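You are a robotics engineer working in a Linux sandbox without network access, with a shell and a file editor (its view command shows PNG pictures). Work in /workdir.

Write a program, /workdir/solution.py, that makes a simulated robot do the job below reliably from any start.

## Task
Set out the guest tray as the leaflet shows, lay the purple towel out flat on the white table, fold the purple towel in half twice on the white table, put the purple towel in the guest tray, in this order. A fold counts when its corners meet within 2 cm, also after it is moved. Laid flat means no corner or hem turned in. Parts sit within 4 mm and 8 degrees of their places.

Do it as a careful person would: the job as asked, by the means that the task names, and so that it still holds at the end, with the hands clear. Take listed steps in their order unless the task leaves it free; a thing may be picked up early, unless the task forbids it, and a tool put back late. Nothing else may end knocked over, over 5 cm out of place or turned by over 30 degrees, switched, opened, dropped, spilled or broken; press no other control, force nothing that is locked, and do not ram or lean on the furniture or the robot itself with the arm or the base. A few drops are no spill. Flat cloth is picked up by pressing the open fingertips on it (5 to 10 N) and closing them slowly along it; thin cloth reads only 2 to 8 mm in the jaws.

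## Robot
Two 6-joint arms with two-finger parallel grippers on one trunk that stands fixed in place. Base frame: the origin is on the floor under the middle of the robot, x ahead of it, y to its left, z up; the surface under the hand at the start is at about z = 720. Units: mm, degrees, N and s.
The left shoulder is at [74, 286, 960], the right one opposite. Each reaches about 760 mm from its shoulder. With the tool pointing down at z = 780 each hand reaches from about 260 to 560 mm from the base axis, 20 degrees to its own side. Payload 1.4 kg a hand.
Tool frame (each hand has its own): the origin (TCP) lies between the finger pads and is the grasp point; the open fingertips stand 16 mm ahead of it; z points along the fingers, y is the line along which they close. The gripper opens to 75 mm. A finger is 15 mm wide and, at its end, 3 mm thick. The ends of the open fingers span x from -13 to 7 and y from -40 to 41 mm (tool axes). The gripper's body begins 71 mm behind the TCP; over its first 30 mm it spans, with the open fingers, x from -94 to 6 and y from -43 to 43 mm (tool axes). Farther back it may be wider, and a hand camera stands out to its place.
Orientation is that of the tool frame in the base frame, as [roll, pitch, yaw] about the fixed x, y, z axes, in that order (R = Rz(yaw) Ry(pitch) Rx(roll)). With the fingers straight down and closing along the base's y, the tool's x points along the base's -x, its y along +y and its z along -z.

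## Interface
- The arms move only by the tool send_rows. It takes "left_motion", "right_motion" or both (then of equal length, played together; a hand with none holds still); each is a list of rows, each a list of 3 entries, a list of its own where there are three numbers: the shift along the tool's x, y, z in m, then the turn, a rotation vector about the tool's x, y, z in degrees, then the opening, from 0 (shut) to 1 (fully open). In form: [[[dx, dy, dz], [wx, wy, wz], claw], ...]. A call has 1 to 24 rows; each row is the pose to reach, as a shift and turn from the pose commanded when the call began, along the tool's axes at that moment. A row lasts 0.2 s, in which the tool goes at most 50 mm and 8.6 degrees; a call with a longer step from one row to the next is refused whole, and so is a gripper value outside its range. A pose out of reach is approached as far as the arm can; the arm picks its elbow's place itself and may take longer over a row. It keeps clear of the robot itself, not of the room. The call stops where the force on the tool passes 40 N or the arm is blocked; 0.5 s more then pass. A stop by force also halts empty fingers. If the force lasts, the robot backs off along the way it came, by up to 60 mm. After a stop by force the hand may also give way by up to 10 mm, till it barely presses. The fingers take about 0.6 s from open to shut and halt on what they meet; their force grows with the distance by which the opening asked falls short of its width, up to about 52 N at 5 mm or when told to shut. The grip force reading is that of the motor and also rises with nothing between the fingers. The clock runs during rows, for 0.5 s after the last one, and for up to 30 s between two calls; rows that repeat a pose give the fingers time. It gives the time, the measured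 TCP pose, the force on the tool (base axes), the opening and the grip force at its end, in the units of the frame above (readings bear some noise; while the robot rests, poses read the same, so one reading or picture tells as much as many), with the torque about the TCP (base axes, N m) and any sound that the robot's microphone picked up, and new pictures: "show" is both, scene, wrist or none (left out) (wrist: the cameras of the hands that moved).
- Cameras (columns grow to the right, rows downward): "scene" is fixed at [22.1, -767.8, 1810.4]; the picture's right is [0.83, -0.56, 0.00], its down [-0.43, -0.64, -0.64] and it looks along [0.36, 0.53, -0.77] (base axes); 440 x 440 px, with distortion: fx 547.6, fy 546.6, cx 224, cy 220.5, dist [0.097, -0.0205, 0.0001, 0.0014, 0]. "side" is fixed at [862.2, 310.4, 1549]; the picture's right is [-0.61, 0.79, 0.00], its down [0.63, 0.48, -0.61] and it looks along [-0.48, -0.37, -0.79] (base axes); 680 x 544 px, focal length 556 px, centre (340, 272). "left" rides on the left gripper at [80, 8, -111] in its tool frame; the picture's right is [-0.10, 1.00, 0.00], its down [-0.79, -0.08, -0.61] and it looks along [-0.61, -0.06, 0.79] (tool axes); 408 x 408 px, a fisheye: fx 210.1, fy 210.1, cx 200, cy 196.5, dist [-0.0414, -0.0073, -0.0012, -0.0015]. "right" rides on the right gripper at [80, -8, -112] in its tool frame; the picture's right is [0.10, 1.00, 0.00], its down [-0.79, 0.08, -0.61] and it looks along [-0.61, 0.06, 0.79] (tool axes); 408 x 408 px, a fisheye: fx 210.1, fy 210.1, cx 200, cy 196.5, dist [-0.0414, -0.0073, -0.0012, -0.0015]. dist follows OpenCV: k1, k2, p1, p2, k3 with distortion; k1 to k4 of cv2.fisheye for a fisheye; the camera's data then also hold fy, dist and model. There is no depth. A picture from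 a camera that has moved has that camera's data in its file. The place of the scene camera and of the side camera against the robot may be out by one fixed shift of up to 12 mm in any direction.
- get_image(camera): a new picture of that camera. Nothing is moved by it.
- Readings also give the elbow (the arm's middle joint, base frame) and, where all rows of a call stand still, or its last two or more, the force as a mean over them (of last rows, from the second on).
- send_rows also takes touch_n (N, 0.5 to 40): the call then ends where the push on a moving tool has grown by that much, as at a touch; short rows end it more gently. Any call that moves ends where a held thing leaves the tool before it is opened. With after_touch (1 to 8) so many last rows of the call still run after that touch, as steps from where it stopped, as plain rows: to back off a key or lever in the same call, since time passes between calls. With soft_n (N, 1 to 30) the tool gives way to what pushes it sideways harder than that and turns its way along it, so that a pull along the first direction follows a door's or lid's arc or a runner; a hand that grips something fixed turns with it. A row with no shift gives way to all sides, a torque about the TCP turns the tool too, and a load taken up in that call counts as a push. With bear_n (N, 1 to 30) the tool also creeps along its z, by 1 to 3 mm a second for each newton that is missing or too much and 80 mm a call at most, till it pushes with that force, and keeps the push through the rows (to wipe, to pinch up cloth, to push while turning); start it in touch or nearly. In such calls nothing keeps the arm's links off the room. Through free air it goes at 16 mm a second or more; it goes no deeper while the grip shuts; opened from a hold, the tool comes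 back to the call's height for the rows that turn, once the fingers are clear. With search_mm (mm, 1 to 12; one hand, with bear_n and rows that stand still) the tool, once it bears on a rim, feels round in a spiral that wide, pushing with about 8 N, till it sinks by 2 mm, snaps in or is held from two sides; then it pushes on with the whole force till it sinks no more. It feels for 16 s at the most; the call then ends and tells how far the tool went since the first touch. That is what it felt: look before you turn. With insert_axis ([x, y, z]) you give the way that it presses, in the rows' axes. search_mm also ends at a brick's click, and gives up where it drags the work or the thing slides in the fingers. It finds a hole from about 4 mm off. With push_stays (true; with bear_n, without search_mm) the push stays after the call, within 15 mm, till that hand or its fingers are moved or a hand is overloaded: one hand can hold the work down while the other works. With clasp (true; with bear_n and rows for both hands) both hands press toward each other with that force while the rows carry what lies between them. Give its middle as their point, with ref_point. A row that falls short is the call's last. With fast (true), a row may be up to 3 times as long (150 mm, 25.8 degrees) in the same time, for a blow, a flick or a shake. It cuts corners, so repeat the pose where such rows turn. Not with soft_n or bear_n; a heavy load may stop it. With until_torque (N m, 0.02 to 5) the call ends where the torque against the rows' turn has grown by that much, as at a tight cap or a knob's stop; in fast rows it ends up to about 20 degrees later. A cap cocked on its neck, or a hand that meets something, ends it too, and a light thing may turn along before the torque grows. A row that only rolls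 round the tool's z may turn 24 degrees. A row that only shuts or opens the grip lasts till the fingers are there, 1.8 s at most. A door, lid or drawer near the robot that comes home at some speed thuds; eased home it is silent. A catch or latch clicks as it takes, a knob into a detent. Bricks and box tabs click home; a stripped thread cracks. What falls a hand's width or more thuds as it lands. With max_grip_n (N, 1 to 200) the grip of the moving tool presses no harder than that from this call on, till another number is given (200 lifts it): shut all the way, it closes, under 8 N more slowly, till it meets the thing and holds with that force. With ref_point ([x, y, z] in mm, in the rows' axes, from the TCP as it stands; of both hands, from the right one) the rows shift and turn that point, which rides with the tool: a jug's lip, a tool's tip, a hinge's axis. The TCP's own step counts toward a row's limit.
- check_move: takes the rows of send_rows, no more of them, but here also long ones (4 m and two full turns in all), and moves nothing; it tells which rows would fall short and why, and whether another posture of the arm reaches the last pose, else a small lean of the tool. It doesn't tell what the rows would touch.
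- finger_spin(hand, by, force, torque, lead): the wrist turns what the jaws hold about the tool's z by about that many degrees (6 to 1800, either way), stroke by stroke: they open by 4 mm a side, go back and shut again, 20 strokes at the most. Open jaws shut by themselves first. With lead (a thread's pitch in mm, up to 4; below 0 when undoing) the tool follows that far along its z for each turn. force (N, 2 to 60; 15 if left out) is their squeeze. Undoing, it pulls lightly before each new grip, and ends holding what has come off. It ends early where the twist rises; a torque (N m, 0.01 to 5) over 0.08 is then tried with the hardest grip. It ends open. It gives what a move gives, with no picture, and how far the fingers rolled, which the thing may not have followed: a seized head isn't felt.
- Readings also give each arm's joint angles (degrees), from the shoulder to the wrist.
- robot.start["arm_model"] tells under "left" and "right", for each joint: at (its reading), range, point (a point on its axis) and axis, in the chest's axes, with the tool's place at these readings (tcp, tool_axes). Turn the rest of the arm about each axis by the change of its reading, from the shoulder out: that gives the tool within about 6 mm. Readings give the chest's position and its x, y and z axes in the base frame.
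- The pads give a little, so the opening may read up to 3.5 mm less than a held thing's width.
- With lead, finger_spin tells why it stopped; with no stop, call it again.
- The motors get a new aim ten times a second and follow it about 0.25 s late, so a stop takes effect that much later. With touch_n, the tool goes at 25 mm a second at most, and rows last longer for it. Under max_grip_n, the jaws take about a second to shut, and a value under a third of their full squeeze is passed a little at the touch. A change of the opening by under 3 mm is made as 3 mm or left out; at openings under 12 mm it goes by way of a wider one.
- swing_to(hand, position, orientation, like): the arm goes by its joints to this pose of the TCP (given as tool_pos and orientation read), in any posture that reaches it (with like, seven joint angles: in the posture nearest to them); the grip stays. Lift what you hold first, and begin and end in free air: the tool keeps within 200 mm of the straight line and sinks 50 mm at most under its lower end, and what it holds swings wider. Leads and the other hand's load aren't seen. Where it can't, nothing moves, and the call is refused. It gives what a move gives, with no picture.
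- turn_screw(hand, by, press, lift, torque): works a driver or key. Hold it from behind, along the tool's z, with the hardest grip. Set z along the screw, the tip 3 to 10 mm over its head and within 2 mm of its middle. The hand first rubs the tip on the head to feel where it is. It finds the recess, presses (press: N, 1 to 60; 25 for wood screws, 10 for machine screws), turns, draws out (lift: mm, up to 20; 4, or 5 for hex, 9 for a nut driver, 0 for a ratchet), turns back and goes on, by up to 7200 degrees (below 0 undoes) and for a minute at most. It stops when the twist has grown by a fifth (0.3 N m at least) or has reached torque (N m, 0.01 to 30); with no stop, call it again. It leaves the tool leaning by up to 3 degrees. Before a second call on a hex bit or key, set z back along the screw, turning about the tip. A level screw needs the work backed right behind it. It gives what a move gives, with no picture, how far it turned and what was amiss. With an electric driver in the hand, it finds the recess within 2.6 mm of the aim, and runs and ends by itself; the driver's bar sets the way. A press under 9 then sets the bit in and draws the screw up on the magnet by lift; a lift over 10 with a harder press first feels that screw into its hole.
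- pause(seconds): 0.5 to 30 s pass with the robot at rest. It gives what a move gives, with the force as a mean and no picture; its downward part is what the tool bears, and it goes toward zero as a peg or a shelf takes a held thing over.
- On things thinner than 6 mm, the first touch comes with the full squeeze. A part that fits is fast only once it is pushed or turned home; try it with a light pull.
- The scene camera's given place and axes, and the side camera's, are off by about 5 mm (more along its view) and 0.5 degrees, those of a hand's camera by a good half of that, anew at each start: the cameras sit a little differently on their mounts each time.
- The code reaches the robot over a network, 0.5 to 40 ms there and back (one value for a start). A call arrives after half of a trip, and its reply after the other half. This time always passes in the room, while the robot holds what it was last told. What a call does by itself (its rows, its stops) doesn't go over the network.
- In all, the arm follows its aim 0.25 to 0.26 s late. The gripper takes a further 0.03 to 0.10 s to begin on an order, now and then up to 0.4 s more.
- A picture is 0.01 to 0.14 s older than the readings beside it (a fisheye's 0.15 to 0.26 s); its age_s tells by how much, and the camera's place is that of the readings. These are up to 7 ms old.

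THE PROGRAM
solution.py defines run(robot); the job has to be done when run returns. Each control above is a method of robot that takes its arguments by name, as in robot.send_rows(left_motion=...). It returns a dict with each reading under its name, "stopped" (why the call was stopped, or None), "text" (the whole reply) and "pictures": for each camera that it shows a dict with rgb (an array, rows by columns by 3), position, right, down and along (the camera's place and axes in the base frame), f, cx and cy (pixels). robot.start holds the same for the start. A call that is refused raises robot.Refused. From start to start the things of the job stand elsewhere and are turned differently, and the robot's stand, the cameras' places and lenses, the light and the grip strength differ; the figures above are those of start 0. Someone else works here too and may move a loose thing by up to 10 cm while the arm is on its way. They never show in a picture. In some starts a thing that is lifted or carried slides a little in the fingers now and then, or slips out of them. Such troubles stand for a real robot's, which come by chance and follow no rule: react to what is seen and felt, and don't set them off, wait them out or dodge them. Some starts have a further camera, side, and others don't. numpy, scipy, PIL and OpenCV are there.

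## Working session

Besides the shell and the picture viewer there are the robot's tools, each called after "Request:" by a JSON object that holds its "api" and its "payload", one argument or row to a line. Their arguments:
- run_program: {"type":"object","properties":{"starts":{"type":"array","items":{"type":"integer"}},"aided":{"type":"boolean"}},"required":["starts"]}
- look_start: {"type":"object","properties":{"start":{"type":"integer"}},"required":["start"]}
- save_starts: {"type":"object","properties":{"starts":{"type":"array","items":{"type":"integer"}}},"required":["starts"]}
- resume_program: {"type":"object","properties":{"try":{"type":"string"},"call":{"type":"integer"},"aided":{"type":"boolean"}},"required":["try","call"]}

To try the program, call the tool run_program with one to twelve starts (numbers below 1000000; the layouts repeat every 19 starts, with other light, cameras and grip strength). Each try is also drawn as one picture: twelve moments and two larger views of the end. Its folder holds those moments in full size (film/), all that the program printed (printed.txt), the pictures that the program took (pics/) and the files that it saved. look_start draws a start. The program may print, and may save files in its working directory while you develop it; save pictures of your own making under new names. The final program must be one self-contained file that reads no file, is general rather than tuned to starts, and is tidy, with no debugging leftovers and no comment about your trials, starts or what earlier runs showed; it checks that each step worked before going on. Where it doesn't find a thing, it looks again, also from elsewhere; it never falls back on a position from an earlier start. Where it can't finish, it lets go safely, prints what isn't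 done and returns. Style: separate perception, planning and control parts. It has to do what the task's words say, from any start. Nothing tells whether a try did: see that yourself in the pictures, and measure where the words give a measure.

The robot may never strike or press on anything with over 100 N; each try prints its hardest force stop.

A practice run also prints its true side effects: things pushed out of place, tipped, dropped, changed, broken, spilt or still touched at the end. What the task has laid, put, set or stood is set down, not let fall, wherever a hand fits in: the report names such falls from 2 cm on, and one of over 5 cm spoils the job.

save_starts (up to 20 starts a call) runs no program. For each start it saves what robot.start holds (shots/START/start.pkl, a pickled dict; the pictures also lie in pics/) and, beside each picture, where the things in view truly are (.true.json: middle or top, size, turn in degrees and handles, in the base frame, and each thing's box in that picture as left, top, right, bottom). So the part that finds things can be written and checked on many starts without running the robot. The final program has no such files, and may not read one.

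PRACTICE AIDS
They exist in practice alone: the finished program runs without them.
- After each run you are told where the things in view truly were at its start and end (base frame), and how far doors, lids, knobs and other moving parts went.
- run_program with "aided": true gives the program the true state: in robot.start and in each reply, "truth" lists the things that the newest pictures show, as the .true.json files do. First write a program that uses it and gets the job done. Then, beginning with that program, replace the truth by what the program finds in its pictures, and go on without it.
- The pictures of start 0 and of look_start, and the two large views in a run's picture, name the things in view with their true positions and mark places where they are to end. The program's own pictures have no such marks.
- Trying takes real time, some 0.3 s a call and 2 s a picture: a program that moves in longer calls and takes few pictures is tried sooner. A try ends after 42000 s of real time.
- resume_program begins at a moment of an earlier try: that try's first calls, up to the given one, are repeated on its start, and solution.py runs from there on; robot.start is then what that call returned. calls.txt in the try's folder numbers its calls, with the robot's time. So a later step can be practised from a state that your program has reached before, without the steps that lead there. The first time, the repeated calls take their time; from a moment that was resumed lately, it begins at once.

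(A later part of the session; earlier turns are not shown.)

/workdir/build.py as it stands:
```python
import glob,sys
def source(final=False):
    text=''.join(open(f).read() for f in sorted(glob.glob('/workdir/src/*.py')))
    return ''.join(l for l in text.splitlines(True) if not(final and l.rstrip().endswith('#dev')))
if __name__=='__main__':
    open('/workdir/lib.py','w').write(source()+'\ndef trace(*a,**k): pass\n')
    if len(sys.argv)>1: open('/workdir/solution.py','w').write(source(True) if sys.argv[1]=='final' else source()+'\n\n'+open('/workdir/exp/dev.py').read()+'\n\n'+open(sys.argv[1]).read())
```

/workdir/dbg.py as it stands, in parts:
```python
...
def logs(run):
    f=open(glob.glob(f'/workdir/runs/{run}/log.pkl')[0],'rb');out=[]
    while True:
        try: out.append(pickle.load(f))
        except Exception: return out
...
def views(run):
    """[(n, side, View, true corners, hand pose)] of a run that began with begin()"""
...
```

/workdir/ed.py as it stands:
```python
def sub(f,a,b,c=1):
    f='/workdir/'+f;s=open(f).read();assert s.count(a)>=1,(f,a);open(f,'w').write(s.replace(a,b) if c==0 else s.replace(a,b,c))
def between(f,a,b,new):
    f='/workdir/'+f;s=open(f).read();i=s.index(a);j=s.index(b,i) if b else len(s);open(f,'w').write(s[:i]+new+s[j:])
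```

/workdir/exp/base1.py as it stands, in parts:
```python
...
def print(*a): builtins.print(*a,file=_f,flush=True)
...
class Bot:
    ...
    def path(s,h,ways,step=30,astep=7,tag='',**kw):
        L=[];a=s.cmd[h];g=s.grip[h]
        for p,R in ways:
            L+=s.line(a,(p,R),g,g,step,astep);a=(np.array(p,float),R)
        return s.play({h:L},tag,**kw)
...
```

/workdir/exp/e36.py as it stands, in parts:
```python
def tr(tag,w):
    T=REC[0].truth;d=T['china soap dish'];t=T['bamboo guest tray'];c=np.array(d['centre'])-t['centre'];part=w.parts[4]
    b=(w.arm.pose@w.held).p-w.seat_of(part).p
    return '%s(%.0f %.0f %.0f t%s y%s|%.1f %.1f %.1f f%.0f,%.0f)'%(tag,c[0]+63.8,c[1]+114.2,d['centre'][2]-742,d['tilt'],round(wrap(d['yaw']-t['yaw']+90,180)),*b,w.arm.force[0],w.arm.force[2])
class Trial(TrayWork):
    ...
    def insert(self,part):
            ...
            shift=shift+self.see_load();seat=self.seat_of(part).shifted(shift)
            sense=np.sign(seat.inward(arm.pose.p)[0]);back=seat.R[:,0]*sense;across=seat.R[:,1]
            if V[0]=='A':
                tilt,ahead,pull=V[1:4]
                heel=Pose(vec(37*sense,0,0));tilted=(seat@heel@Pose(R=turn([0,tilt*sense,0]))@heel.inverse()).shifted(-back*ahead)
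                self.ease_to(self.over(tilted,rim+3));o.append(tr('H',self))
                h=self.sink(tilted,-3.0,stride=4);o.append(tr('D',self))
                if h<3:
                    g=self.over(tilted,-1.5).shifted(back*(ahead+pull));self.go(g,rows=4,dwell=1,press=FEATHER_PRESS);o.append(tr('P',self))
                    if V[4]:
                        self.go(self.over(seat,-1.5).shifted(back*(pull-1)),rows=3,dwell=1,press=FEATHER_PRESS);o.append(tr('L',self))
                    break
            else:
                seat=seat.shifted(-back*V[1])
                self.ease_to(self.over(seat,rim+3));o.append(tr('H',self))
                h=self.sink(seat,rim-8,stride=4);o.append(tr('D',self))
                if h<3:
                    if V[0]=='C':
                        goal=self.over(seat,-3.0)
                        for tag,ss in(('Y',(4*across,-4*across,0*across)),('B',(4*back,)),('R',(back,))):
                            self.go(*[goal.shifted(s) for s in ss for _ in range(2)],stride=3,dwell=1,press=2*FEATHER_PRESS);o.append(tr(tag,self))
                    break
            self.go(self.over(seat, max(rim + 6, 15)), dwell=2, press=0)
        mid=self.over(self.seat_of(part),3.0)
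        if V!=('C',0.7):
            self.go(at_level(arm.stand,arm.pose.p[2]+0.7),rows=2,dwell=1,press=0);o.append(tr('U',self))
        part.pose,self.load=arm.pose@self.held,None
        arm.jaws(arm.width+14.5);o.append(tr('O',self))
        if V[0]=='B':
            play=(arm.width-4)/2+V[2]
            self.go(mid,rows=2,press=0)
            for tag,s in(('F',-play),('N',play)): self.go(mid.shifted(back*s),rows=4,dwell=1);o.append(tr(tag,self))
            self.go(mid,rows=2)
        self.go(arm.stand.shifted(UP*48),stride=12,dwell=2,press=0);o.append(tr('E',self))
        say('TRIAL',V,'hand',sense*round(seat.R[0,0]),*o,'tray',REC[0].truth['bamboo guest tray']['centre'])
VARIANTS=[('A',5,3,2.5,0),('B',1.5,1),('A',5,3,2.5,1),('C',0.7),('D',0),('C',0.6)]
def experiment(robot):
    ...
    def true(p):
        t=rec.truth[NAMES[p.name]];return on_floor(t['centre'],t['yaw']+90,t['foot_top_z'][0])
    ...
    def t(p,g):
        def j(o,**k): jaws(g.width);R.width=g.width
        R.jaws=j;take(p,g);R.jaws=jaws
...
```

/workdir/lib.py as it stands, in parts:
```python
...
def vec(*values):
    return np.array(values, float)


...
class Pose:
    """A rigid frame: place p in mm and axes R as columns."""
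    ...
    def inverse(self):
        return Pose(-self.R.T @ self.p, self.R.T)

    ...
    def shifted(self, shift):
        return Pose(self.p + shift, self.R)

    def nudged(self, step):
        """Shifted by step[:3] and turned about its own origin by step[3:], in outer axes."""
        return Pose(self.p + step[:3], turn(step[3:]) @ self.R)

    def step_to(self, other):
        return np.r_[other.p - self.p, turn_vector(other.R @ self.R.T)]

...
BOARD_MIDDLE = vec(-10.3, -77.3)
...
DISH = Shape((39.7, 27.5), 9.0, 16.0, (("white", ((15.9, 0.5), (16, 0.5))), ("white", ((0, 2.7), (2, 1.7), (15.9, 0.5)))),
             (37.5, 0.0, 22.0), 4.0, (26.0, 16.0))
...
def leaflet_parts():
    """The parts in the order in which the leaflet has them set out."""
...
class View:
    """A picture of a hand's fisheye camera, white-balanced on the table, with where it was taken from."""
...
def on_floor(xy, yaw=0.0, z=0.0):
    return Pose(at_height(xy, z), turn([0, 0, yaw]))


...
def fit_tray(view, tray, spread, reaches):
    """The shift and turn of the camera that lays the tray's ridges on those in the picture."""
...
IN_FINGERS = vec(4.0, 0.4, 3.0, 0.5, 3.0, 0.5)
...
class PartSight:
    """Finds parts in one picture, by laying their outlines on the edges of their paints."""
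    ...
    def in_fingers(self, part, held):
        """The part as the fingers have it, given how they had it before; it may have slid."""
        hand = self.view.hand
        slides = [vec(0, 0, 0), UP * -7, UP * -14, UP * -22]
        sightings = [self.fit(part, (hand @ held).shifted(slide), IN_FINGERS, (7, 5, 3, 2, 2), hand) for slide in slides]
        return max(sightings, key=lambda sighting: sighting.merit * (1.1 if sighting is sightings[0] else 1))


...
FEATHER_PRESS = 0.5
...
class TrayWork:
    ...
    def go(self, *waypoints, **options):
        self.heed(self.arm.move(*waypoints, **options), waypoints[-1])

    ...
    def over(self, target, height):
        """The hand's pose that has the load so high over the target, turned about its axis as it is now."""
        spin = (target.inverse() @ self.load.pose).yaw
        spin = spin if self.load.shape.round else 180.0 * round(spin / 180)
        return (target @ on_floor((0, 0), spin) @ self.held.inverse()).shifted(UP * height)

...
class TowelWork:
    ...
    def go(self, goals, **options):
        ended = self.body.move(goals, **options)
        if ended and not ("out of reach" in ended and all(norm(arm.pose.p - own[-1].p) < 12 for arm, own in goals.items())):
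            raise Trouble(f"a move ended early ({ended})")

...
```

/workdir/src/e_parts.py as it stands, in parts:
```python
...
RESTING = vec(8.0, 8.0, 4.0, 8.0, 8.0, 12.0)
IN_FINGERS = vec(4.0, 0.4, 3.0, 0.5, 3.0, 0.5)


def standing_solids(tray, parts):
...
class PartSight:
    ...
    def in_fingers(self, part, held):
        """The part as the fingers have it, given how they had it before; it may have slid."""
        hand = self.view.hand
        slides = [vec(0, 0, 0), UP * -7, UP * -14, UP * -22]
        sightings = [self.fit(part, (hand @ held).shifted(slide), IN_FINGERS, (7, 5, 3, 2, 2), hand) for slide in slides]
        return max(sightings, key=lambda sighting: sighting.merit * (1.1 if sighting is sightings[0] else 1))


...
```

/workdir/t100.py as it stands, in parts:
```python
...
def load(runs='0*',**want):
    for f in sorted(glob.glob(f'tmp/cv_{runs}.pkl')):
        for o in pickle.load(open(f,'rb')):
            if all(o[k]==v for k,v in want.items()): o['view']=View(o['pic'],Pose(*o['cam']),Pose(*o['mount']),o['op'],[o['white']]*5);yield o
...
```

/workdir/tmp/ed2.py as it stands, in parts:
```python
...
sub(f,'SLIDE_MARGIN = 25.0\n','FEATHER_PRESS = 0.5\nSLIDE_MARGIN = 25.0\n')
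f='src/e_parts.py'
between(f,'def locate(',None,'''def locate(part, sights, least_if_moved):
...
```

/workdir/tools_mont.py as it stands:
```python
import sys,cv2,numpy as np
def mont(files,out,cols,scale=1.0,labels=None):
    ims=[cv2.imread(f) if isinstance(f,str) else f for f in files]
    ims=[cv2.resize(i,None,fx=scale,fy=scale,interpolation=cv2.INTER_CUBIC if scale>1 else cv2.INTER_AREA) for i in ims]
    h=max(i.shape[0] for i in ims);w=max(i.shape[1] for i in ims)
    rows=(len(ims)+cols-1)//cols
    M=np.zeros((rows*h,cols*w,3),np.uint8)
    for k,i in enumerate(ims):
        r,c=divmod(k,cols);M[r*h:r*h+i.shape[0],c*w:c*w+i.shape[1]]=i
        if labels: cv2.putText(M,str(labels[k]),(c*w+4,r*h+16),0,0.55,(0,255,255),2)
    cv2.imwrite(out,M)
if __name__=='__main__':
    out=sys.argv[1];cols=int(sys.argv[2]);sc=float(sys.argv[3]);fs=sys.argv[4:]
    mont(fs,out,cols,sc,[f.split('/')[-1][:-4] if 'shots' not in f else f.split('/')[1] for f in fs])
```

```bash
cd /workdir && cat src/i_towel_plan.py src/f_towel.py
```

```text
# =============================================================================
# Planning: the towel
# =============================================================================


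def turned(way, degrees):
    return turn([0, 0, degrees])[:2, :2] @ way


class Workplace:
    """Where the towel is worked on: left of the board, clear of the robot, in reach of both hands."""

    def __init__(self, board):
        self.board_side = board.p[1] + BOARD_HALF[1]
        self.right = float(np.clip(20.0, self.board_side + 45, self.board_side + 100))
        self.middle = self.right + TOWEL_WIDTH / 2
        self.near = max(240.0, board.p[0] - BOARD_HALF[0] - 10)
        self.far = 682.0
        self.turned = vec(428.0, self.middle - 20)
        self.right_hand_far = self.board_side < 25
        self.stacked = vec(self.near + (115 if self.right_hand_far else 130), max(self.board_side + 118, 75.0))
        self.stacked_heading = -15.0 if self.right_hand_far else 15.0
        self.viewpoints = {1: (340, 520), 2: (350, 480), 4: (405,)}
        self.bounds = vec(130.0, self.board_side - 120), vec(800.0, self.board_side + 520)


class Pull:
    """Fingertips pressed on the cloth draw it along. They begin at `start`, and each leg adds stations."""

    def __init__(self, start, yaw):
        self.stations = [(start, yaw)]

    def by(self, shift, swing=0.0):
        start, yaw = self.stations[-1]
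        count = math.ceil(max(norm(shift) / 45, abs(swing) / 12))
        self.stations += [(start + shift * k / count, yaw + swing * k / count) for k in range(1, count + 1)]
        return self

    def around(self, lever, swing):
        """Swings about the point that lies `lever` from the fingers."""
        start, yaw = self.stations[-1]
        for angle in np.linspace(0, swing, math.ceil(abs(swing) / 12) + 1)[1:]:
            self.stations.append((start + lever - turned(lever, angle), yaw + angle))
        return self

    def poses(self, model, z):
        poses = []
        for place, yaw in self.stations:
            clear_of_body = min(0.0, (place[0] - 295) * 0.3) * max(0.0, math.cos(math.radians(yaw)))
            poses.append(tips_level_at(model, at_height(place, z), yaw, clear_of_body))
        return poses

    def room(self, model):
        return min(model.room(pose) for pose in self.poses(model, TABLE))


def flattening_pulls(towel, place):
    """Pulls that take the towel further toward lying flat in its place, the best first; none once it does."""
    far, near = (towel.far_right + towel.far_left) / 2, (towel.near_right + towel.near_left) / 2
    far_way = -left_of(unit(towel.far_left - towel.far_right))
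    near_way = -left_of(unit(towel.near_left - towel.near_right))
    slack = TOWEL_LENGTH - towel.lengths
    misplaced = (min(towel.near_right[0], towel.near_left[0]) < 218 or towel.near_right[0] > place.near + 75
                 or abs(heading(near_way)) > 14 or not -30 < near[1] - place.middle < 45)
    if slack.max() < 14 and not misplaced:
        return []
    room_ahead = place.far - far[0]
    if slack.min() > 40 or misplaced:
        ends = [(far - far_way * 22, far_way, vec(place.far - 22, place.middle + 10)),
                (near + near_way * 22, near_way, vec(place.near + 10, place.middle))]
        return [Pull(start, heading(way)).by(end - start, -heading(way)) for start, way, end in ends[0 if room_ahead > 30 else 1:]]
    ends = [(near + near_way * 22, -towel.ahead), (far - far_way * 22, towel.ahead)]
    side = towel.left * (1 if slack[1] > slack[0] else -1)
    return [Pull(start + side * aside, heading(towel.ahead)).by(way * (slack.max() + 25))
            for aside in (80, 40) for start, way in (ends if near[0] - place.near > room_ahead else ends[::-1])]


def tow(towel, swing, target):
    """The pull that turns the towel by `swing` and takes its middle nearest to the target.

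    Drawn by one edge, the cloth follows like a trailer: it stays flat, and turns about a point beyond its middle.
    """
    choices = []
    for way, half in zip((towel.ahead, towel.left, -towel.ahead, -towel.left), np.tile(towel.half, 2)):
        hitch = half - 30
        if hitch < 55 and abs(swing) > 20:
            continue
        pivot = 0.32 * norm(towel.half) ** 2 / hitch
        rest = target - towel.middle - pivot * (turned(way, swing) - way)
        drawn = way * np.clip(rest @ way, 0, 140)
        yaw = wrap(heading(way) + swing / 2 + 20, 180) - 20 - swing / 2
        choices.append((norm(rest - drawn), Pull(towel.middle + way * hitch, yaw).by(drawn).around(-way * (hitch + pivot), swing)))
    return min(choices, key=lambda choice: choice[0])[1]


def next_turn(towel, place):
    """The pull that takes the doubled towel further toward lying with its hems on the right; None once it does."""
    across_stripes = towel.ahead if towel.hems[0] else towel.left
    swing = -45 - wrap(heading(across_stripes) + 45, 180)
    if abs(swing) > 65:
        return tow(towel, swing / 2, towel.middle + vec(38 if swing < 0 else -5, 90))
    off = towel.middle - place.turned
    if abs(swing) < 14 and min(towel.near_left[0], towel.near_right[0]) > 262 and off[0] < 50 and abs(off[1]) < 38:
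        return None
    return tow(towel, swing, place.turned)


def next_stack_turn(towel, place):
    """The pull that takes the folded towel further toward lying with its hems farthest; None once it does."""
    across_stripes = towel.ahead if towel.hems[0] else towel.left
    swing = 45 - wrap(heading(across_stripes) - place.stacked_heading + 45, 180)
    if abs(swing) > 50:
        return tow(towel, swing / 2, place.stacked + vec(25, 25))
    off = towel.middle - place.stacked
    if abs(swing) < 9 and -14 < off[0] < 25 and -16 < off[1] < 22:
        return None
    return tow(towel, swing, place.stacked)


@dataclass(eq=False)
class End:
    """A corner of the towel beside which a hand pinches, and how the hand stands there."""

    arm: object
    corner: np.ndarray
    flank: int              # 1 for a corner on the left, -1 on the right
    yaw: float
    lean: float
    inset: float            # from the corner along the edge to the fingers
    least: float            # the opening at which the fingers hold every layer
    tilt: float = 0.0       # lowers the finger that stands on the table
    inward: int = 1         # 1 at the near edge, -1 at the far one
    drift: float = 0.0      # how far to the left of its goal the corner is aimed
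    short: float = 0.0      # how far before its goal the hand stops
    goal: np.ndarray = None


class Edge:
    """The towel is pinched beside two corners: one finger stands on the table and one on the cloth, `bite`
    from the edge, and they shut on the tuck that rises between them."""

    def __init__(self, towel, layers, ends, bite, opening):
        self.layers, self.ends, self.bite, self.opening = layers, ends, bite, opening
        self.arms, self.hems, self.way = [end.arm for end in ends], towel.hems, towel.ahead
        self.top = TABLE + layers * LAYER
        self.follow = opening / 4

    def side(self, end):
        return left_of(self.way) * end.flank

    def inward(self, end):
        return self.way * end.inward

    def yaw(self, end):
        return heading(self.way) + end.yaw

    def pinch_pose(self, end):
        middle = end.corner + self.inward(end) * (self.bite - self.opening / 2) - self.side(end) * end.inset
        level = TABLE + 1 + 0.42 * self.opening * math.sin(math.radians(end.tilt))
        return tips_level_at(end.arm.model, at_height(middle, level), self.yaw(end), end.lean, self.inward(end) * end.tilt)


class Fold(Edge):
    """The near edge is lifted and laid over onto the far edge. Its tucks unroll the way that it is carried."""

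    length = hover = line = None

    @property
    def free(self):
        return self.length / 2 - self.bite

    def raised(self, middle):
        """Poses that lift the edge and draw the rest of the cloth till its middle is near the fold's line."""
        middle = middle + self.way * (self.line - middle[0]) / self.way[0]
        span = norm(self.ends[0].arm.tip[:2] - self.ends[1].arm.tip[:2]) + sum(end.inset for end in self.ends)
        poses = {}
        for end in self.ends:
            place = middle - self.way * 38 + self.side(end) * (span / 2 - end.inset)
            end.goal = place + self.way * (self.length / 2 + 38) + self.side(end) * end.inset
            high = tips_at(end.arm.model, at_height(place, TABLE + 1.42 * self.free - 19), self.yaw(end), end.lean)
            poses[end.arm] = [end.arm.pose.shifted(UP * 30), high]
        return poses

    def square_to_goals(self):
        self.way = left_of(unit(self.ends[0].goal - self.ends[1].goal))

    def to_go(self, end):
        return (end.goal - end.arm.tip[:2]) @ self.way

    def pose(self, end, short, height):
        place = end.goal - self.way * short - self.side(end) * end.inset + left_of(self.way) * end.drift
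        return tips_at(end.arm.model, at_height(place, self.top + height), self.yaw(end), end.lean)

    def arc(self, end, slack=0.0):
        """Keeps the lifted cloth just slack enough that the fold doesn't roll beyond the middle."""
        heights = np.linspace(self.free, self.hover, 4)
        return [self.pose(end, height + self.bite + spare + slack, height) for height, spare in zip(heights, (22, 4, -8, -17))]


class FirstFold(Fold):
    """Hem onto hem. The upper layer becomes the inside of the second fold and has the shorter way round it,
    so its right corner is laid that much inside the lower one."""

    length, hover, line = TOWEL_LENGTH, 58.0, 292.0

    def __init__(self, towel, left, right):
        super().__init__(towel, 1, [End(right, towel.near_right, -1, 90.0, 12.0, 30.0, 1.5, drift=25.0, short=-16.5),
                                    End(left, towel.near_left, 1, 90.0, 0.0, 20.0, 1.5, drift=-1.0, short=-12.0)], 30.0, 48.0)

    def shortfall(self, end, stripe):
        """By how much the hovering hem would miss its goal: by the hand's place, and by the stripe behind it."""
        by_hand = self.to_go(end) - (43.0 if end.flank > 0 else 55.0)
        if stripe is None:
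            return by_hand
        trust, bulge = (0.85, 7.0) if end.flank > 0 else (0.4, 3.0)
        return by_hand + trust * (stripe - 2 * STRIPE_PITCH - bulge - by_hand)


class SecondFold(Fold):
    """Across the doubled towel, whose hems lie on the right. The hands lean apart to fit beside each other."""

    length, hover, line = TOWEL_WIDTH, 48.0, 312.0

    def __init__(self, towel, left, right):
        super().__init__(towel, 2, [End(right, towel.near_right, -1, 90.0, 25.0, 26.0, 5.0, tilt=8.0, drift=-4.0, short=39.0),
                                    End(left, towel.near_left, 1, 90.0, -20.0, 26.0, 5.0, tilt=8.0, drift=-1.0, short=38.0)], 44.0, 62.0)

    def arc(self, end, slack=0.0):
        return super().arc(end, slack + (3.0 if end.flank > 0 else 8.0))


class Carry(Edge):
    """The folded towel is pinched at both its ends beside its open side, and carried between the hands like a
    stretcher. Only its closed side hangs down, so the layers can't shift at the corners.

    It is lifted toward that side and set down away from it, so that what hangs always trails. The hands lean
    apart to keep one's wrist clear of the other's forearm; the right one stands up again beside the bottles.
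    """

    INSET, TILT = 42.0, 7.0
    HANGING = TOWEL_WIDTH / 2 - INSET
    FIRST_TOUCH, REST = -68.0, 72.0 - INSET

    def __init__(self, towel, place, bay, left, right):
        leans = ((12, 27, 8), (25, 35, 35)) if place.right_hand_far else ((28, 32, 8), (20, 25, 22))
        self.leans = dict(zip((right, left), leans))
        ends = [End(arm, towel.far_left, 1, yaw, self.leans[arm][0], self.INSET, 9.5, tilt=13.0, inward=-1) if far else
                End(arm, towel.near_left, 1, yaw, self.leans[arm][0], self.INSET, 6.0, tilt=9.0)
                for arm, yaw, far in ((right, 90.0, place.right_hand_far), (left, -90.0, not place.right_hand_far))]
        super().__init__(towel, 4, ends, 48.0, 62.0)
        self.follow = (self.opening - 12) * 0.45
        self.bay, self.span = bay, None

    def held(self, end, point, yaw, lean, reach=tips_at):
        return reach(end.arm.model, point, yaw + end.yaw, lean, direction(yaw) * end.inward * self.TILT)

    def in_bay(self, end, along, height, spread=0.0):
        """The hand over the bay, from where the towel first touches (1) to where it rests (0)."""
        point = self.bay.outward((-end.inward * (self.span / 2 + spread), self.REST + along * (self.FIRST_TOUCH - self.REST), height))
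        _, carrying, resting = self.leans[end.arm]
        return self.held(end, point, self.bay.yaw, resting + along * (carrying - resting), tips_at if along > 0.5 else tips_level_at)

    def way_over(self):
        self.span = -sum(end.arm.tip[:2] @ self.inward(end) for end in self.ends)
        ways = {}
        for end in self.ends:
            lifts = [at_height(-self.side(end) * aside, up) * self.HANGING for aside, up in ((0.05, 0.2), (0.45, 0.75), (0.75, 1.2), (0.75, 1.65))]
            leans = np.linspace(lean_of(end.arm.pose), self.leans[end.arm][1], len(lifts))
            ways[end.arm] = [self.held(end, end.arm.tip + lift, heading(self.way), lean) for lift, lean in zip(lifts, leans)]
            ways[end.arm].append(self.in_bay(end, 1.0, 1.5 * self.HANGING))
        return ways

    def way_down(self):
        return {end.arm: [self.in_bay(end, along, up * self.HANGING) for along, up in ((1.0, 1.05), (0.62, 0.72), (0.25, 0.4), (0.0, 0.2))]
                for end in self.ends}

    def at_rest(self, spread=0.0):
        return {end.arm: self.in_bay(end, 0.0, 7.0, spread) for end in self.ends}


def at_level(pose, z):
    return Pose(at_height(pose.p, z), pose.R)


# =============================================================================
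# Perception: the towel
# =============================================================================

CLOTH_RIM = 2.5
HEM_BAND = 7.5


def left_of(way):
    return vec(-way[1], way[0])


class Line:
    """A line on the table through `point`; `normal` points off the cloth."""

    def __init__(self, point, normal):
        self.point, self.normal = np.array(point[:2], float), unit(normal)

    def beyond(self, point):
        return float((point[:2] - self.point) @ self.normal)

    def moved(self, distance):
        return Line(self.point + self.normal * distance, self.normal)

    def foot(self, point):
        return point[:2] - self.normal * self.beyond(point)

    def meet(self, other):
        return np.linalg.solve([self.normal, other.normal], [self.normal @ self.point, other.normal @ other.point])


def line_through(found, middle, normal, length):
    """The line through most of these (place along, offset from) a line by `middle`; None if too few agree."""
    if len(found) < 5:
        return None
    places, shifts = np.array(found).T
    weights = (np.abs(shifts - np.median(shifts)) < 4 + 0.1 * length) * 1.0
    design = np.c_[np.ones(len(places)), places]
    for scale in (6.0, 3.0, 2.0, 2.0):
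        shift, slope = np.linalg.solve(design.T @ (design * weights[:, None]) + np.diag([1e-6, 150.0]), design.T @ (weights * shifts))
        weights = 1 / (1 + ((shifts - shift - slope * places) / scale) ** 2) ** 2
    if weights.sum() < 3.5:
        return None
    return Line(middle + normal * (shift + 0.25), normal - slope * left_of(normal))


class ClothSight:
    """What a few pictures show of the purple cloth, asked for by places in the world."""

    def __init__(self, *views):
        self.views = views
        self.layers = []
        for view in views:
            purple = np.clip(view.saturation / 0.3 - 0.5, 0, 1) * view.coloured(268, 27, 0.0, 25)
            self.layers.append(np.dstack([purple, view.unknown()]).astype(np.float32))

    def purple(self, places, z):
        """From 0 to 1 at each place, as the nearest camera that sees it has it; nan where none does."""
        points = np.concatenate([places, np.full(places.shape[:-1] + (1,), z)], axis=-1)
        result, nearest = np.full(places.shape[:-1], np.nan), np.full(places.shape[:-1], np.inf)
        for view, layers in zip(self.views, self.layers):
            values = sample(layers, view.project(points))
            distance = np.linalg.norm(points - view.camera.p, axis=-1)
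            better = (values[..., 1] < 0.1) & (distance < nearest)
            result[better], nearest[better] = values[..., 0][better], distance[better]
        return result

    def _across(self, middle, normal, length, z, offsets):
        """Pairs of a place along the line through `middle` and the purple at these offsets from it."""
        along = np.arange(-length / 2, length / 2 + 1, 3.0)
        return zip(along, self.purple(middle + along[:, None, None] * left_of(normal) + offsets[None, :, None] * normal, z))

    def border(self, middle, normal, length, z, reach=20.0, outermost=False):
        """The line near `middle` where the purple ends toward `normal`; None if it isn't seen."""
        offsets, found = np.arange(-reach - 10, reach + 4, 0.5), []
        for place, profile in self._across(middle, normal, length, z, offsets):
            ends = [k for k in np.flatnonzero((profile[:-1] > 0.5) & (profile[1:] <= 0.5))
                    if 20 <= k < len(offsets) - 6 and (profile[k - 20:k] > 0.5).all() and (profile[k + 1:k + 6] <= 0.5).all()]
            if ends:
                found.append((place, offsets[ends].max() if outermost else min(offsets[ends], key=abs)))
        return line_through(found, middle, normal, length)

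    def base(self, middle, normal, length, reach):
        """Where the cloth meets the table, seen from beyond that edge: its cut side is purple even at a hem."""
        offsets, found = np.arange(-reach, reach + 4, 0.5), []
        for place, profile in self._across(middle, normal, length, TABLE + 1, offsets):
            last = np.flatnonzero(profile > 0.15).max(initial=-1)
            if 0 <= last < len(offsets) - 5 and not np.isnan(profile[last:last + 5]).any():
                found.append((place, offsets[last]))
        return line_through(found, middle, normal, length)

    def edge(self, middle, normal, length, z, reach=20.0, hem=False):
        """An outer edge of the cloth. At a hem a white band lies beyond the purple."""
        if hem and all(Line(middle, normal).beyond(view.camera.p) > 50 for view in self.views):
            return self.base(middle, normal, length, max(reach, 20.0))
        line = self.border(middle, normal, length, z, reach, outermost=not hem)
        return line and line.moved(HEM_BAND if hem else -CLOTH_RIM)

    def stripe(self, middle, normal, length, z, reach=28.0):
        near = self.border(middle - normal * STRIPE_WIDTH / 2, normal, length, z, reach)
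        far = near and self.border(near.point + near.normal * STRIPE_WIDTH, -near.normal, length, z, 7.0)
        return far and Line((near.point + far.point) / 2, near.normal - far.normal)

    def corner(self, guess, way, side, z, reach, hems):
        """Where the edges that face `way` and `side` meet near the guess; None unless both are seen."""
        lines = [Line(guess, way), Line(guess, side)]
        for search in (reach, 8.0):
            for k in (1, 0):
                own, other = lines[k], lines[1 - k]
                middle = own.foot(own.meet(other) - other.normal * 45)
                lines[k] = self.edge(middle, own.normal, 66.0, z, search, hems[k])
                if lines[k] is None:
                    return None
        return lines[0].meet(lines[1])


class Outline:
    """The towel as it lies: its corners far right, far left, near left and near right, and the area it covers.

    `hems` tells whether the stripes run along its far edge, and whether along its right one.
    """

    def __init__(self, corners, area, hems):
        self.corners, self.area, self.hems = np.array(corners), area, hems
        self.far_right, self.far_left, self.near_left, self.near_right = self.corners
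        self.middle = self.corners.mean(axis=0)
        self.ahead = unit(self.far_right + self.far_left - self.near_left - self.near_right)
        self.left = left_of(self.ahead)
        self.half = vec(self.ahead @ (self.far_right + self.far_left - 2 * self.middle),
                        self.left @ (self.far_left + self.near_left - 2 * self.middle)) / 2
        self.lengths = vec(norm(self.far_right - self.near_right), norm(self.far_left - self.near_left))
        self.widths = vec(norm(self.near_left - self.near_right), norm(self.far_left - self.far_right))


def find_towel(sight, z, near_corner, far_corner):
    """The outline of the largest piece of purple cloth between these bounds; None unless it is seen well."""
    cell = 2.0
    places = np.stack(np.meshgrid(*[np.arange(low, high, cell) for low, high in zip(near_corner, far_corner)],
                                  indexing="ij"), axis=-1)
    purple = sight.purple(places, z)
    cloth = cv2.morphologyEx((purple > 0.5).astype(np.uint8), cv2.MORPH_OPEN, np.ones((3, 3)))
    cloth = ndimage.binary_fill_holes(cv2.morphologyEx(cloth, cv2.MORPH_CLOSE, np.ones((11, 11)), borderValue=0))
    labels, count = ndimage.label(cloth)
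    if count == 0:
        return None
    cloth = labels == 1 + np.argmax(np.bincount(labels.ravel())[1:])
    around = ndimage.binary_dilation(cloth, iterations=3) & ~cloth
    if cloth.sum() * cell ** 2 < 12000 or np.isnan(purple[around]).mean() > 0.25:
        return None
    slopes = np.array(np.gradient(cv2.GaussianBlur(np.nan_to_num(purple, nan=1.0), (0, 0), 1.5)))
    across_stripes = np.sum((slopes[0] + 1j * slopes[1])[ndimage.binary_erosion(cloth, iterations=6)] ** 2)
    grain = np.angle(across_stripes, deg=True) / 2
    ahead, hems = direction(wrap(grain, 90.0)), (abs(grain) < 45, abs(grain) >= 45)
    points, corners = places[cloth], []
    for end, flank in ((1, -1), (1, 1), (-1, 1), (-1, -1)):
        way, side = ahead * end, left_of(ahead) * flank
        rough = points[np.argmax(points @ (way + side))]
        fine = sight.corner(rough, way, side, z, 14.0, hems)
        corners.append(fine if fine is not None and norm(fine - rough) < 14 else rough)
    return Outline(corners, cloth.sum() * cell ** 2, hems)
```

```bash
cd /workdir && cat t106.py; cat dbg.py; cat src/c_camera.py | sed -n 1,182p | grep -n "def fit_edges" -A48; ls runs | tail -15; df -h /workdir | tail -1
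```

```text
from dbg import *
import re,sys
ims=[]
for run in sys.argv[1:]:
    s=open(f'runs/{run}/out.txt').read();V={v[0]:v for v in views(run)};log=logs(run)
    for n in list(map(int,re.findall(r'#(\d+) t=\d+ w=\d+   load',s)))[:4:2]:
        _,_,v,_,hand=V[n];T={t['name']:t for t in log[n][2]['truth']};d=T['china soap dish']
        class S: tray=on_floor(log[0][2]['truth'][[t['name'] for t in log[0][2]['truth']].index('bamboo guest tray')]['centre']);board=tray@on_floor(BOARD_MIDDLE)
        parts=leaflet_parts();dish=parts[4];true=on_floor(d['centre'],d['yaw']+90,d['centre'][2]-8)
        held=v.hand.inverse()@true;ideal=on_floor((0,0),0);P=PartSight(v,S,parts)
        print(run,n,'held',held.p)
        for sl in(0,-7,-14,-22):
            f=P.fit(dish,true.shifted(UP*sl),IN_FINGERS,(7,5,3,2,2),v.hand);print('  ',sl,f.agreeing,f.in_sight,round(f.merit),true.step_to(f.pose))
        f=P.in_fingers(dish,held);im=outline(v,dish,true,sc=3,col=(0,255,0));im=outline(v,dish,f.pose,im,(0,0,255),3);ims.append(im[300:900,150:1100])
cv2.imwrite('tmp/a.png',grid(ims,2))
from lib import *
import pickle,glob
from tools_mont import mont
np.set_printoptions(precision=1,suppress=True,linewidth=220)
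def logs(run):
    f=open(glob.glob(f'/workdir/runs/{run}/log.pkl')[0],'rb');out=[]
    while True:
        try: out.append(pickle.load(f))
        except Exception: return out
class Done(Exception): pass
class Replay:
    Refused=Done
    def __init__(s,run): s.log=logs(run);s.start=s.log[0][2];s.n=0
    def __getattr__(s,name):
        def call(**kw):
            s.n+=1
            if s.n>=len(s.log) or s.log[s.n][0]!=name: raise Done(f'{s.n} {name}')
            return s.log[s.n][2]
        return call
def draw(view,points=None,sc=2,col=(0,255,255),im=None,px=None):
    if im is None: im=cv2.resize(np.clip(view.rgb[...,::-1],0,255).astype(np.uint8),None,fx=sc,fy=sc,interpolation=cv2.INTER_CUBIC)
    if points is not None: px=view.project(np.array(points))
    if px is not None:
        for u in px.reshape(-1,2): cv2.circle(im,(int((u[0]+.5)*sc),int((u[1]+.5)*sc)),1,col,-1)
    return im
def views(run):
    """[(n, side, View, true corners, hand pose)] of a run that began with begin()"""
    import os
    fn=f'/workdir/tmp/v_{run}.pkl';log=logs(run)
    rp=Replay(run);body=Body(rp);scene=Scene(body);truth={}
    def tr(res):
        for t in res.get('truth',[]): truth[t['name']]=t
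    tr(log[0][2])
    if os.path.exists(fn): saved=pickle.load(open(fn,'rb'))
    else:
        if truth: scene.tray=on_floor(truth['bamboo guest tray']['centre']);scene.board=scene.tray@on_floor(BOARD_MIDDLE)
        for n,(name,kw,res) in enumerate(log[:17]):
            if name=='get_image' and kw['camera'] in('left','right'):
                rp.n=n-1;scene.sight_tray(getattr(body,kw['camera']))
            elif n and 'clock' in res and 'left_tool_pos' in res: body.take(res)
        saved={a.side:(a.model.errors,a.mount.p,a.mount.R) for a in(body.left,body.right)};pickle.dump(saved,open(fn,'wb'))
    for a in(body.left,body.right): a.model.errors=saved[a.side][0];a.mount=Pose(*saved[a.side][1:])
    out=[]
    for n,(name,kw,res) in enumerate(log):
        tr(res)
        if 'left_joint angles' in res and name!='get_image': body.take(res)
        if n>8 and name=='get_image' and kw['camera'] in('left','right'):
            a=getattr(body,kw['camera']);rp.n=n-1
            out.append((n,a.side,a.picture(),np.array(truth['purple towel']['own_corners']) if truth else None,a.pose))
    return out
def topdown(v,x0,x1,y0,y1,z=724,res=1.0):
    X,Y=np.meshgrid(np.arange(x1,x0,-res),np.arange(y1,y0,-res),indexing='ij');px=v.project(np.stack([X,Y,X*0+z],-1))
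    im=np.clip(sample(v.rgb,px),0,255)*(0.3+0.7*v.shows(px))[...,None]
    return np.ascontiguousarray(im[...,::-1].astype(np.uint8)),(lambda p:(int((y1-p[1])/res),int((x1-p[0])/res)))
NAMES={'shampoo bottle':'small shampoo bottle','conditioner bottle':'small conditioner bottle','body wash bottle':'small body wash bottle','lotion bottle':'small lotion bottle','soap dish':'china soap dish','soap':'guest soap','jar':'cotton pad jar','lid':'wooden jar lid'}
def shots(run,tags=None,names=None):
    """views of a parts run with .tag .name .truth .n .tray"""
    log=logs(run);T=pickle.load(open(f'/workdir/runs/{run}/tags.pkl','rb'));out=[];W=[]
    for n,(tag,name,cp,cR,mp,mR,op,hp,hR,tray,truth) in T.items():
        if (tags and tag not in tags) or (names and name not in names): continue
        v=View(log[n][2]['pictures']['right'],Pose(cp,cR),Pose(mp,mR),op,W);v.tag,v.name,v.truth,v.n,v.tray,v.run=tag,name,truth,n,on_floor(tray),run;out.append(v)
    return out
def true_pose(v,name):
    t=v.truth[NAMES[name]];return on_floor(t['centre'],t['yaw']+90,t['foot_top_z'][0])
def grid(ims,cols):
    ims=ims+[ims[0]*0]*(-len(ims)%cols);return np.vstack([np.hstack(ims[i:i+cols]) for i in range(0,len(ims),cols)])
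class Sc:
    def __init__(s,v): s.tray=v.tray;s.board=v.tray@on_floor(BOARD_MIDDLE)
def true_parts(v):
    parts=leaflet_parts()
    for p in parts: p.pose=true_pose(v,p.name)
    return parts
def outline(v,part,pose,im=None,col=(0,255,255),sc=2):
    return draw(v,pose.outward(silhouette(part.shape,pose.inward(v.camera.p),3/210)[0]),sc=sc,im=im,col=col)
121:def fit_edges(edges_at, spread, reaches, start=None):
122-    """Moves a model till its outline lies on edges in the picture.
123-
124-    edges_at(values) gives (trace, normals, in_sight, rate): trace(values) are the outline's pixels, and
125-    rate(spots) tells how much each spot along each normal looks like that edge. The values are expected
126-    within `spread` of zero; `reaches` are the search lengths in pixels, round by round.
127-    """
128-    values = np.zeros(len(spread)) if start is None else np.array(start, float)
129-    prior = np.diag(1.0 / np.asarray(spread, float) ** 2)
130-    for reach in reaches:
131-        trace, normals, in_sight, rate = edges_at(values)
132-        pixels = trace(values)
133-        offsets = np.linspace(-reach, reach, 2 * min(int(4 * reach), 20) + 1)
134-        rating = rate(pixels[:, None] + normals[:, None] * offsets[None, :, None])
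135-        if reach > 3:
136-            rating = rating * np.exp(-0.35 * (offsets / reach) ** 2)
137-        best = rating.argmax(axis=1)
138-        found = in_sight & (rating.max(axis=1) > 0) & (best > 0) & (best < len(offsets) - 1)
139-        slopes = np.stack([np.sum((trace(values + 0.1 * axis) - pixels) * normals, axis=1) / 0.1
140-                           for axis in np.eye(len(values))], axis=1)[found]
141-        misses = offsets[best][found]
142-        step = np.zeros(len(values))
143-        for scale in (reach, reach / 2, reach / 4, reach / 4):
144-            weights = 1 / (1 + ((misses - slopes @ step) / scale) ** 2) ** 2
145-            information = slopes.T @ (slopes * weights[:, None])
146-            step = np.linalg.solve(information + prior, slopes.T @ (weights * misses) - prior @ values)
147-        values = values + step
148-    return Fit(values, information, np.sum(np.abs(misses - slopes @ step) < 0.8), in_sight.sum())
149-
150-
151-def finger_outline(opening, side, heights):
152-    """Inner edge, outer edge and end of one finger as its own camera sees it, in the tool frame."""
153-    pad, same = opening / 2, np.ones(len(heights))
154-    inner = np.c_[np.interp(-heights, -FINGER_Z, FINGER_BACK_X), same * side * (pad + 0.6), heights]
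155-    outer = np.c_[same * FINGER_FRONT_X, side * (pad + np.interp(-heights, -FINGER_Z, FINGER_OUTER_Y)), heights]
156-    return inner, outer, (FINGER_END + vec(0, pad, 0)) * vec(1, side, 1)
157-
158-
159-def measure_mount(view, given):
160-    """Where the camera sits on its hand, from the outline of the open fingers; None if that isn't clear."""
161-    heights = np.arange(11.0, -40.0, -2.0)
162-    points, ahead = [], []
163-    for side in (1, -1):
164-        inner, outer, end = finger_outline(view.opening, side, heights)
165-        inner_ahead = finger_outline(view.opening, side, heights + 0.5 * side)[0]
166-        outer_ahead = finger_outline(view.opening, side, heights - 0.5 * side)[1]
167-        points += [inner, outer, [end] * 4]
168-        ahead += [inner_ahead, outer_ahead, [end + vec(0, 0.5, 0)] * 4]
169-    points, ahead = np.vstack(points), np.vstack(ahead)
041_start167
041_start168
041_start169
042_start0
042_start1
042_start10
042_start12
042_start14
042_start2
042_start3
042_start4
042_start5
042_start6
042_start7
042_start8
/dev/vda        252G   14G   68G  17% /
```

```bash
cd /workdir && python build.py >/dev/null 2>&1; cat > t107.py <<'E'
from dbg import *
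import re,sys,lib,pickle,os
fn='tmp/dishloads.pkl'
if not os.path.exists(fn):
    D=[]
    for run in sorted(os.path.basename(r) for r in glob.glob('runs/042_*')):
        s=open(f'runs/{run}/out.txt').read();V={v[0]:v for v in views(run)};log=logs(run)
        T0={t['name']:t for t in log[0][2]['truth']}
        for n in list(map(int,re.findall(r'#(\d+) t=\d+ w=\d+   load',s))):
            _,_,v,_,hand=V[n];T={t['name']:t for t in log[n][2]['truth']};d=T.get('china soap dish')
            if d and d['tilt']<=2: D.append((run,n,log[n][2]['pictures']['right'],(v.camera.p,v.camera.R),(v.mount.p,v.mount.R),v.opening,d,T0['bamboo guest tray']['centre']))
    pickle.dump(D,open(fn,'wb'))
D=pickle.load(open(fn,'rb'));print(len(D))
rng=np.random.default_rng(0)
for name,spread in (('old',IN_FINGERS),('lock',vec(4,.4,3,.5,.5,.5)),('lock2',vec(3,.4,3,.3,.2,.3))):
    E=[]
    for run,n,pic,cam,mount,op,d,tray in D[::2]:
        v=View(pic,Pose(*cam),Pose(*mount),op,[])
        class S: pass
        S.tray=on_floor(tray);S.board=S.tray@on_floor(BOARD_MIDDLE)
        parts=leaflet_parts();dish=parts[4];true=on_floor(d['centre'],d['yaw']+90,d['centre'][2]-8)
        f=fit_tray(v,S.tray,vec(5,5,5,1,1,1),(7,5,3,2,2));v.camera=v.camera.nudged(f.values)
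        P=PartSight(v,S,parts);lib.IN_FINGERS=spread
        g=P.in_fingers(dish,v.hand.inverse()@true.shifted(rng.normal(0,1,3)*vec(.3,1,1)))
        E.append(np.r_[true.step_to(g.pose),g.merit,g.in_sight])
    E=np.array(E);print(name,'median',np.median(E,0),'sd',E.std(0),'bad',(np.abs(E[:,3:5]).max(1)>4).sum(),len(E))
    if name=='lock': print(E)
E
time python t107.py
```

```text
103
old median [ -0.   -0.1  -0.3   1.3  -0.   -0.   37.8 172. ] sd [ 0.3  2.3  4.8  6.6  0.2  0.2 19.3  8.1] bad 21 52
lock median [  0.2  -0.5   0.1   0.1  -0.1   0.   39.  174. ] sd [ 0.5  0.7  0.8  0.2  0.1  0.2 12.2  6.1] bad 0 52
[[  0.5  -0.6  -0.9   0.3  -0.2   0.2  18.5 173. ]
 [ -1.6  -0.8  -0.    0.3   0.3  -0.   39.  186. ]
 [ -1.1  -0.7  -0.    0.3   0.3   0.1  39.  186. ]
 [ -0.4   0.1  -0.4   0.3   0.1   0.   48.5 185. ]
 [  0.6  -1.1   1.3   0.1  -0.1  -0.   46.  174. ]
 [  0.2  -1.1   0.7   0.1  -0.1  -0.2  39.  172. ]
 [  0.5  -0.9   0.7   0.2  -0.1  -0.   29.5 173. ]
 [  0.9  -1.8   2.5   0.2  -0.   -0.2  63.  172. ]
 [  0.2  -0.8   0.4   0.2   0.   -0.4  39.5 171. ]
 [  0.5  -0.6   0.4   0.4  -0.2   0.1  15.5 171. ]
 [  0.2  -1.    1.1   0.2  -0.1   0.1  22.5 173. ]
 [  0.1   0.   -0.3   0.1  -0.2   0.   26.  168. ]
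 [  0.6  -0.9   1.2   0.2  -0.1  -0.1  28.5 171. ]
 [  0.7  -1.2   1.7   0.2  -0.2   0.2  13.5 167. ]
 [  0.    0.5   0.6   0.4   0.    0.2  67.  184. ]
 [  0.2  -1.    0.8   0.1  -0.2   0.   26.  174. ]
 [  0.5  -0.2   0.5   0.1  -0.1   0.1  25.  172. ]
 [ -0.2  -1.7   1.5   0.2  -0.1  -0.2  54.5 173. ]
 [  0.1  -0.5   0.    0.1   0.   -0.2  44.5 171. ]
 [ -0.1  -0.7   1.   -0.1   0.   -0.2  35.5 175. ]
 [  0.2  -0.5  -0.1   0.   -0.3   0.2  52.5 173. ]
 [  0.9  -0.8   0.5  -0.   -0.   -0.1  47.5 171. ]
 [  0.   -0.3  -0.2   0.2   0.1  -0.5  53.5 171. ]
 [  0.7  -1.2   0.4   0.2  -0.2   0.1  54.5 171. ]
 [  0.3  -0.6  -0.8   0.2  -0.2  -0.   55.  172. ]
 [ -0.3  -0.4  -0.5  -0.   -0.1  -0.2  42.5 175. ]
 [  0.   -0.6  -0.7   0.2  -0.1   0.   44.5 173. ]
 [ -0.1  -0.5  -0.5   0.1   0.   -0.3  44.5 173. ]
 [  0.6  -0.7   0.1   0.1  -0.1  -0.2  44.  172. ]
 [  0.3   0.4  -0.6   0.1  -0.1  -0.2  49.5 173. ]
 [  0.4   0.1  -0.4   0.3  -0.1  -0.3  39.  172. ]
 [ -0.5   1.3   1.8  -0.2   0.   -0.   30.5 179. ]
 [  1.    0.   -0.6   0.3  -0.2   0.   25.  176. ]
 [  0.2  -0.   -0.1  -0.1  -0.2   0.1  30.5 175. ]
 [  0.1   0.2  -1.3   0.1  -0.   -0.3  51.  174. ]
 [  0.4   0.3  -1.    0.2  -0.2  -0.1  38.5 175. ]
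 [ -0.3   0.6   0.7  -0.2   0.1   0.2  29.  170. ]
 [ -0.3   1.2   1.2   0.1   0.   -0.1  31.5 181. ]
 [  0.3   0.    1.1   0.2   0.2   0.   34.5 179. ]
 [ -0.2   1.3   1.5  -0.2   0.2   0.3  61.5 181. ]
 [  0.5  -0.4  -0.2   0.3  -0.2   0.1  25.5 177. ]
 [  0.5  -0.5   0.7   0.   -0.1   0.2  26.  172. ]
 [  0.   -0.8   0.5   0.1   0.1  -0.3  42.  174. ]
 [  0.2   0.2  -0.9   0.1  -0.3   0.1  49.  178. ]
 [ -0.6  -0.3  -0.    0.2   0.2   0.   38.5 191. ]
 [ -0.5  -0.9   0.9   0.1   0.1  -0.3  40.5 193. ]
 [ -0.4  -0.6  -0.1   0.1   0.1   0.1  39.  192. ]
 [ -0.3  -0.2   0.2   0.1   0.1   0.2  40.  190. ]
 [  0.2   0.2  -0.5  -0.4  -0.2   0.3  24.5 177. ]
 [ -0.8   0.3  -1.4   0.3  -0.2   0.1  27.  174. ]
 [  0.   -0.2  -0.3  -0.1  -0.1   0.1  52.5 179. ]
 [  0.4  -0.4  -0.3   0.1  -0.2  -0.   39.5 177. ]]
lock2 median [  0.2  -0.5   0.    0.   -0.    0.   40.5 174. ] sd [ 0.4  0.7  0.9  0.   0.1  0.1 13.   6.2] bad 0 52
real	1m25.280s
user	1m23.490s
sys	0m1.818s
```

```bash
cd /workdir && python - <<'E'
from ed import *
sub('src/e_parts.py',"IN_FINGERS = vec(4.0, 0.4, 3.0, 0.5, 3.0, 0.5)\n","IN_FINGERS = vec(4.0, 0.4, 3.0, 0.5, 3.0, 0.5)\nHELD_BY_WALL = vec(4.0, 0.4, 3.0, 0.5, 0.4, 0.5)\n")
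sub('src/e_parts.py',"""        hand = self.view.hand
        slides""","""        hand, spread = self.view.hand, HELD_BY_WALL if part.shape is DISH else IN_FINGERS
        slides""")
sub('src/e_parts.py',"shifted(slide), IN_FINGERS, (7","shifted(slide), spread, (7")
s=open('exp/e36.py').read()
s=s.replace("""                    if V[0]=='C':
                        goal=self.over(seat,-3.0)
                        for tag,ss in(('Y',(4*across,-4*across,0*across)),('B',(4*back,)),('R',(back,))):
                            self.go(*[goal.shifted(s) for s in ss for _ in range(2)],stride=3,dwell=1,press=2*FEATHER_PRESS);o.append(tr(tag,self))
""","""                    if V[0]=='E':
                        self.go(self.over(seat,-1.5).shifted(back*V[2]),rows=4,dwell=2,press=FEATHER_PRESS);o.append(tr('P',self))
""")
s=s.replace("""        if V!=('C',0.7):
            self.go(""","""        if 1:
            self.go(""")
s=s.replace("""            self.go(mid,rows=2,press=0)
            for tag,s in(('F',-play),('N',play)): self.go(mid.shifted(back*s),rows=4,dwell=1);o.append(tr(tag,self))
""","""            self.go(mid,mid.shifted(back*play),stride=3,dwell=2,press=0);o.append(tr('N',self))
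""")
s=s.replace("VARIANTS=[('A',5,3,2.5,0),('B',1.5,1),('A',5,3,2.5,1),('C',0.7),('D',0),('C',0.6)]","VARIANTS=[('A',5,3,5,0),('B',1.5,4),('E',1,7),('B',-0.5,4),('D',-1),('B',0.5,2.5)]")
open('exp/e37.py','w').write(s)
E
python build.py exp/e37.py && timeout 500 python dry.py 0 2>&1 | cut -c1-200 | grep -E "TRIAL|CRASH|TROUBLE" | head
```

```text
TRIAL ('A', 5, 3, 5, 0) hand 1.0 H(34 -97 -6 t0 y-88|-2.9 -0.0 11.2 f0,-1) D(34 -97 -6 t0 y-88|-3.6 -0.0 -0.5 f0,-1) P(34 -97 -6 t0 y-88|8.6 -0.8 2.6 f0,-1) U(34 -97 -6 t0 y-88|11.9 0.1 8.5 f0,-1) O(3
TRIAL ('B', 1.5, 4) hand -1.0 H(34 -97 -6 t0 y-88|1.5 -0.0 8.0 f0,-1) D(34 -97 -6 t0 y-88|0.8 -0.1 -3.6 f0,-1) U(34 -97 -6 t0 y-88|1.7 0.1 -2.4 f0,-1) O(34 -97 -6 t0 y-88|1.7 0.1 -2.4 f0,-1) N(34 -97 
TRIAL ('E', 1, 7) hand -1.0 H(34 -97 -6 t0 y-88|1.0 -0.0 8.0 f0,-1) D(34 -97 -6 t0 y-88|0.3 -0.1 -3.6 f0,-1) P(34 -97 -6 t0 y-88|-3.6 1.5 1.8 f0,-1) U(34 -97 -6 t0 y-88|-2.2 1.9 6.8 f0,-1) O(34 -97 -6
TRIAL ('B', -0.5, 4) hand -1.0 H(34 -97 -6 t0 y-88|-0.5 -0.0 8.0 f0,-1) D(34 -97 -6 t0 y-88|-1.2 -0.1 -3.6 f0,-1) U(34 -97 -6 t0 y-88|-0.2 0.1 -2.3 f0,-1) O(34 -97 -6 t0 y-88|-0.2 0.1 -2.3 f0,-1) N(34
TRIAL ('D', -1) hand -1.0 H(34 -97 -6 t0 y-88|-1.0 -0.0 8.0 f0,-1) D(34 -97 -6 t0 y-88|-1.7 -0.1 -3.6 f0,-1) U(34 -97 -6 t0 y-88|-0.7 0.1 -2.3 f0,-1) O(34 -97 -6 t0 y-88|-0.7 0.1 -2.3 f0,-1) E(34 -97 
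TRIAL ('B', 0.5, 2.5) hand -1.0 H(34 -97 -6 t0 y-88|0.5 -0.0 8.0 f0,-1) D(34 -97 -6 t0 y-88|-0.2 -0.1 -3.6 f0,-1) U(34 -97 -6 t0 y-88|0.8 0.1 -2.4 f0,-1) O(34 -97 -6 t0 y-88|0.8 0.1 -2.4 f0,-1) N(34 -
```

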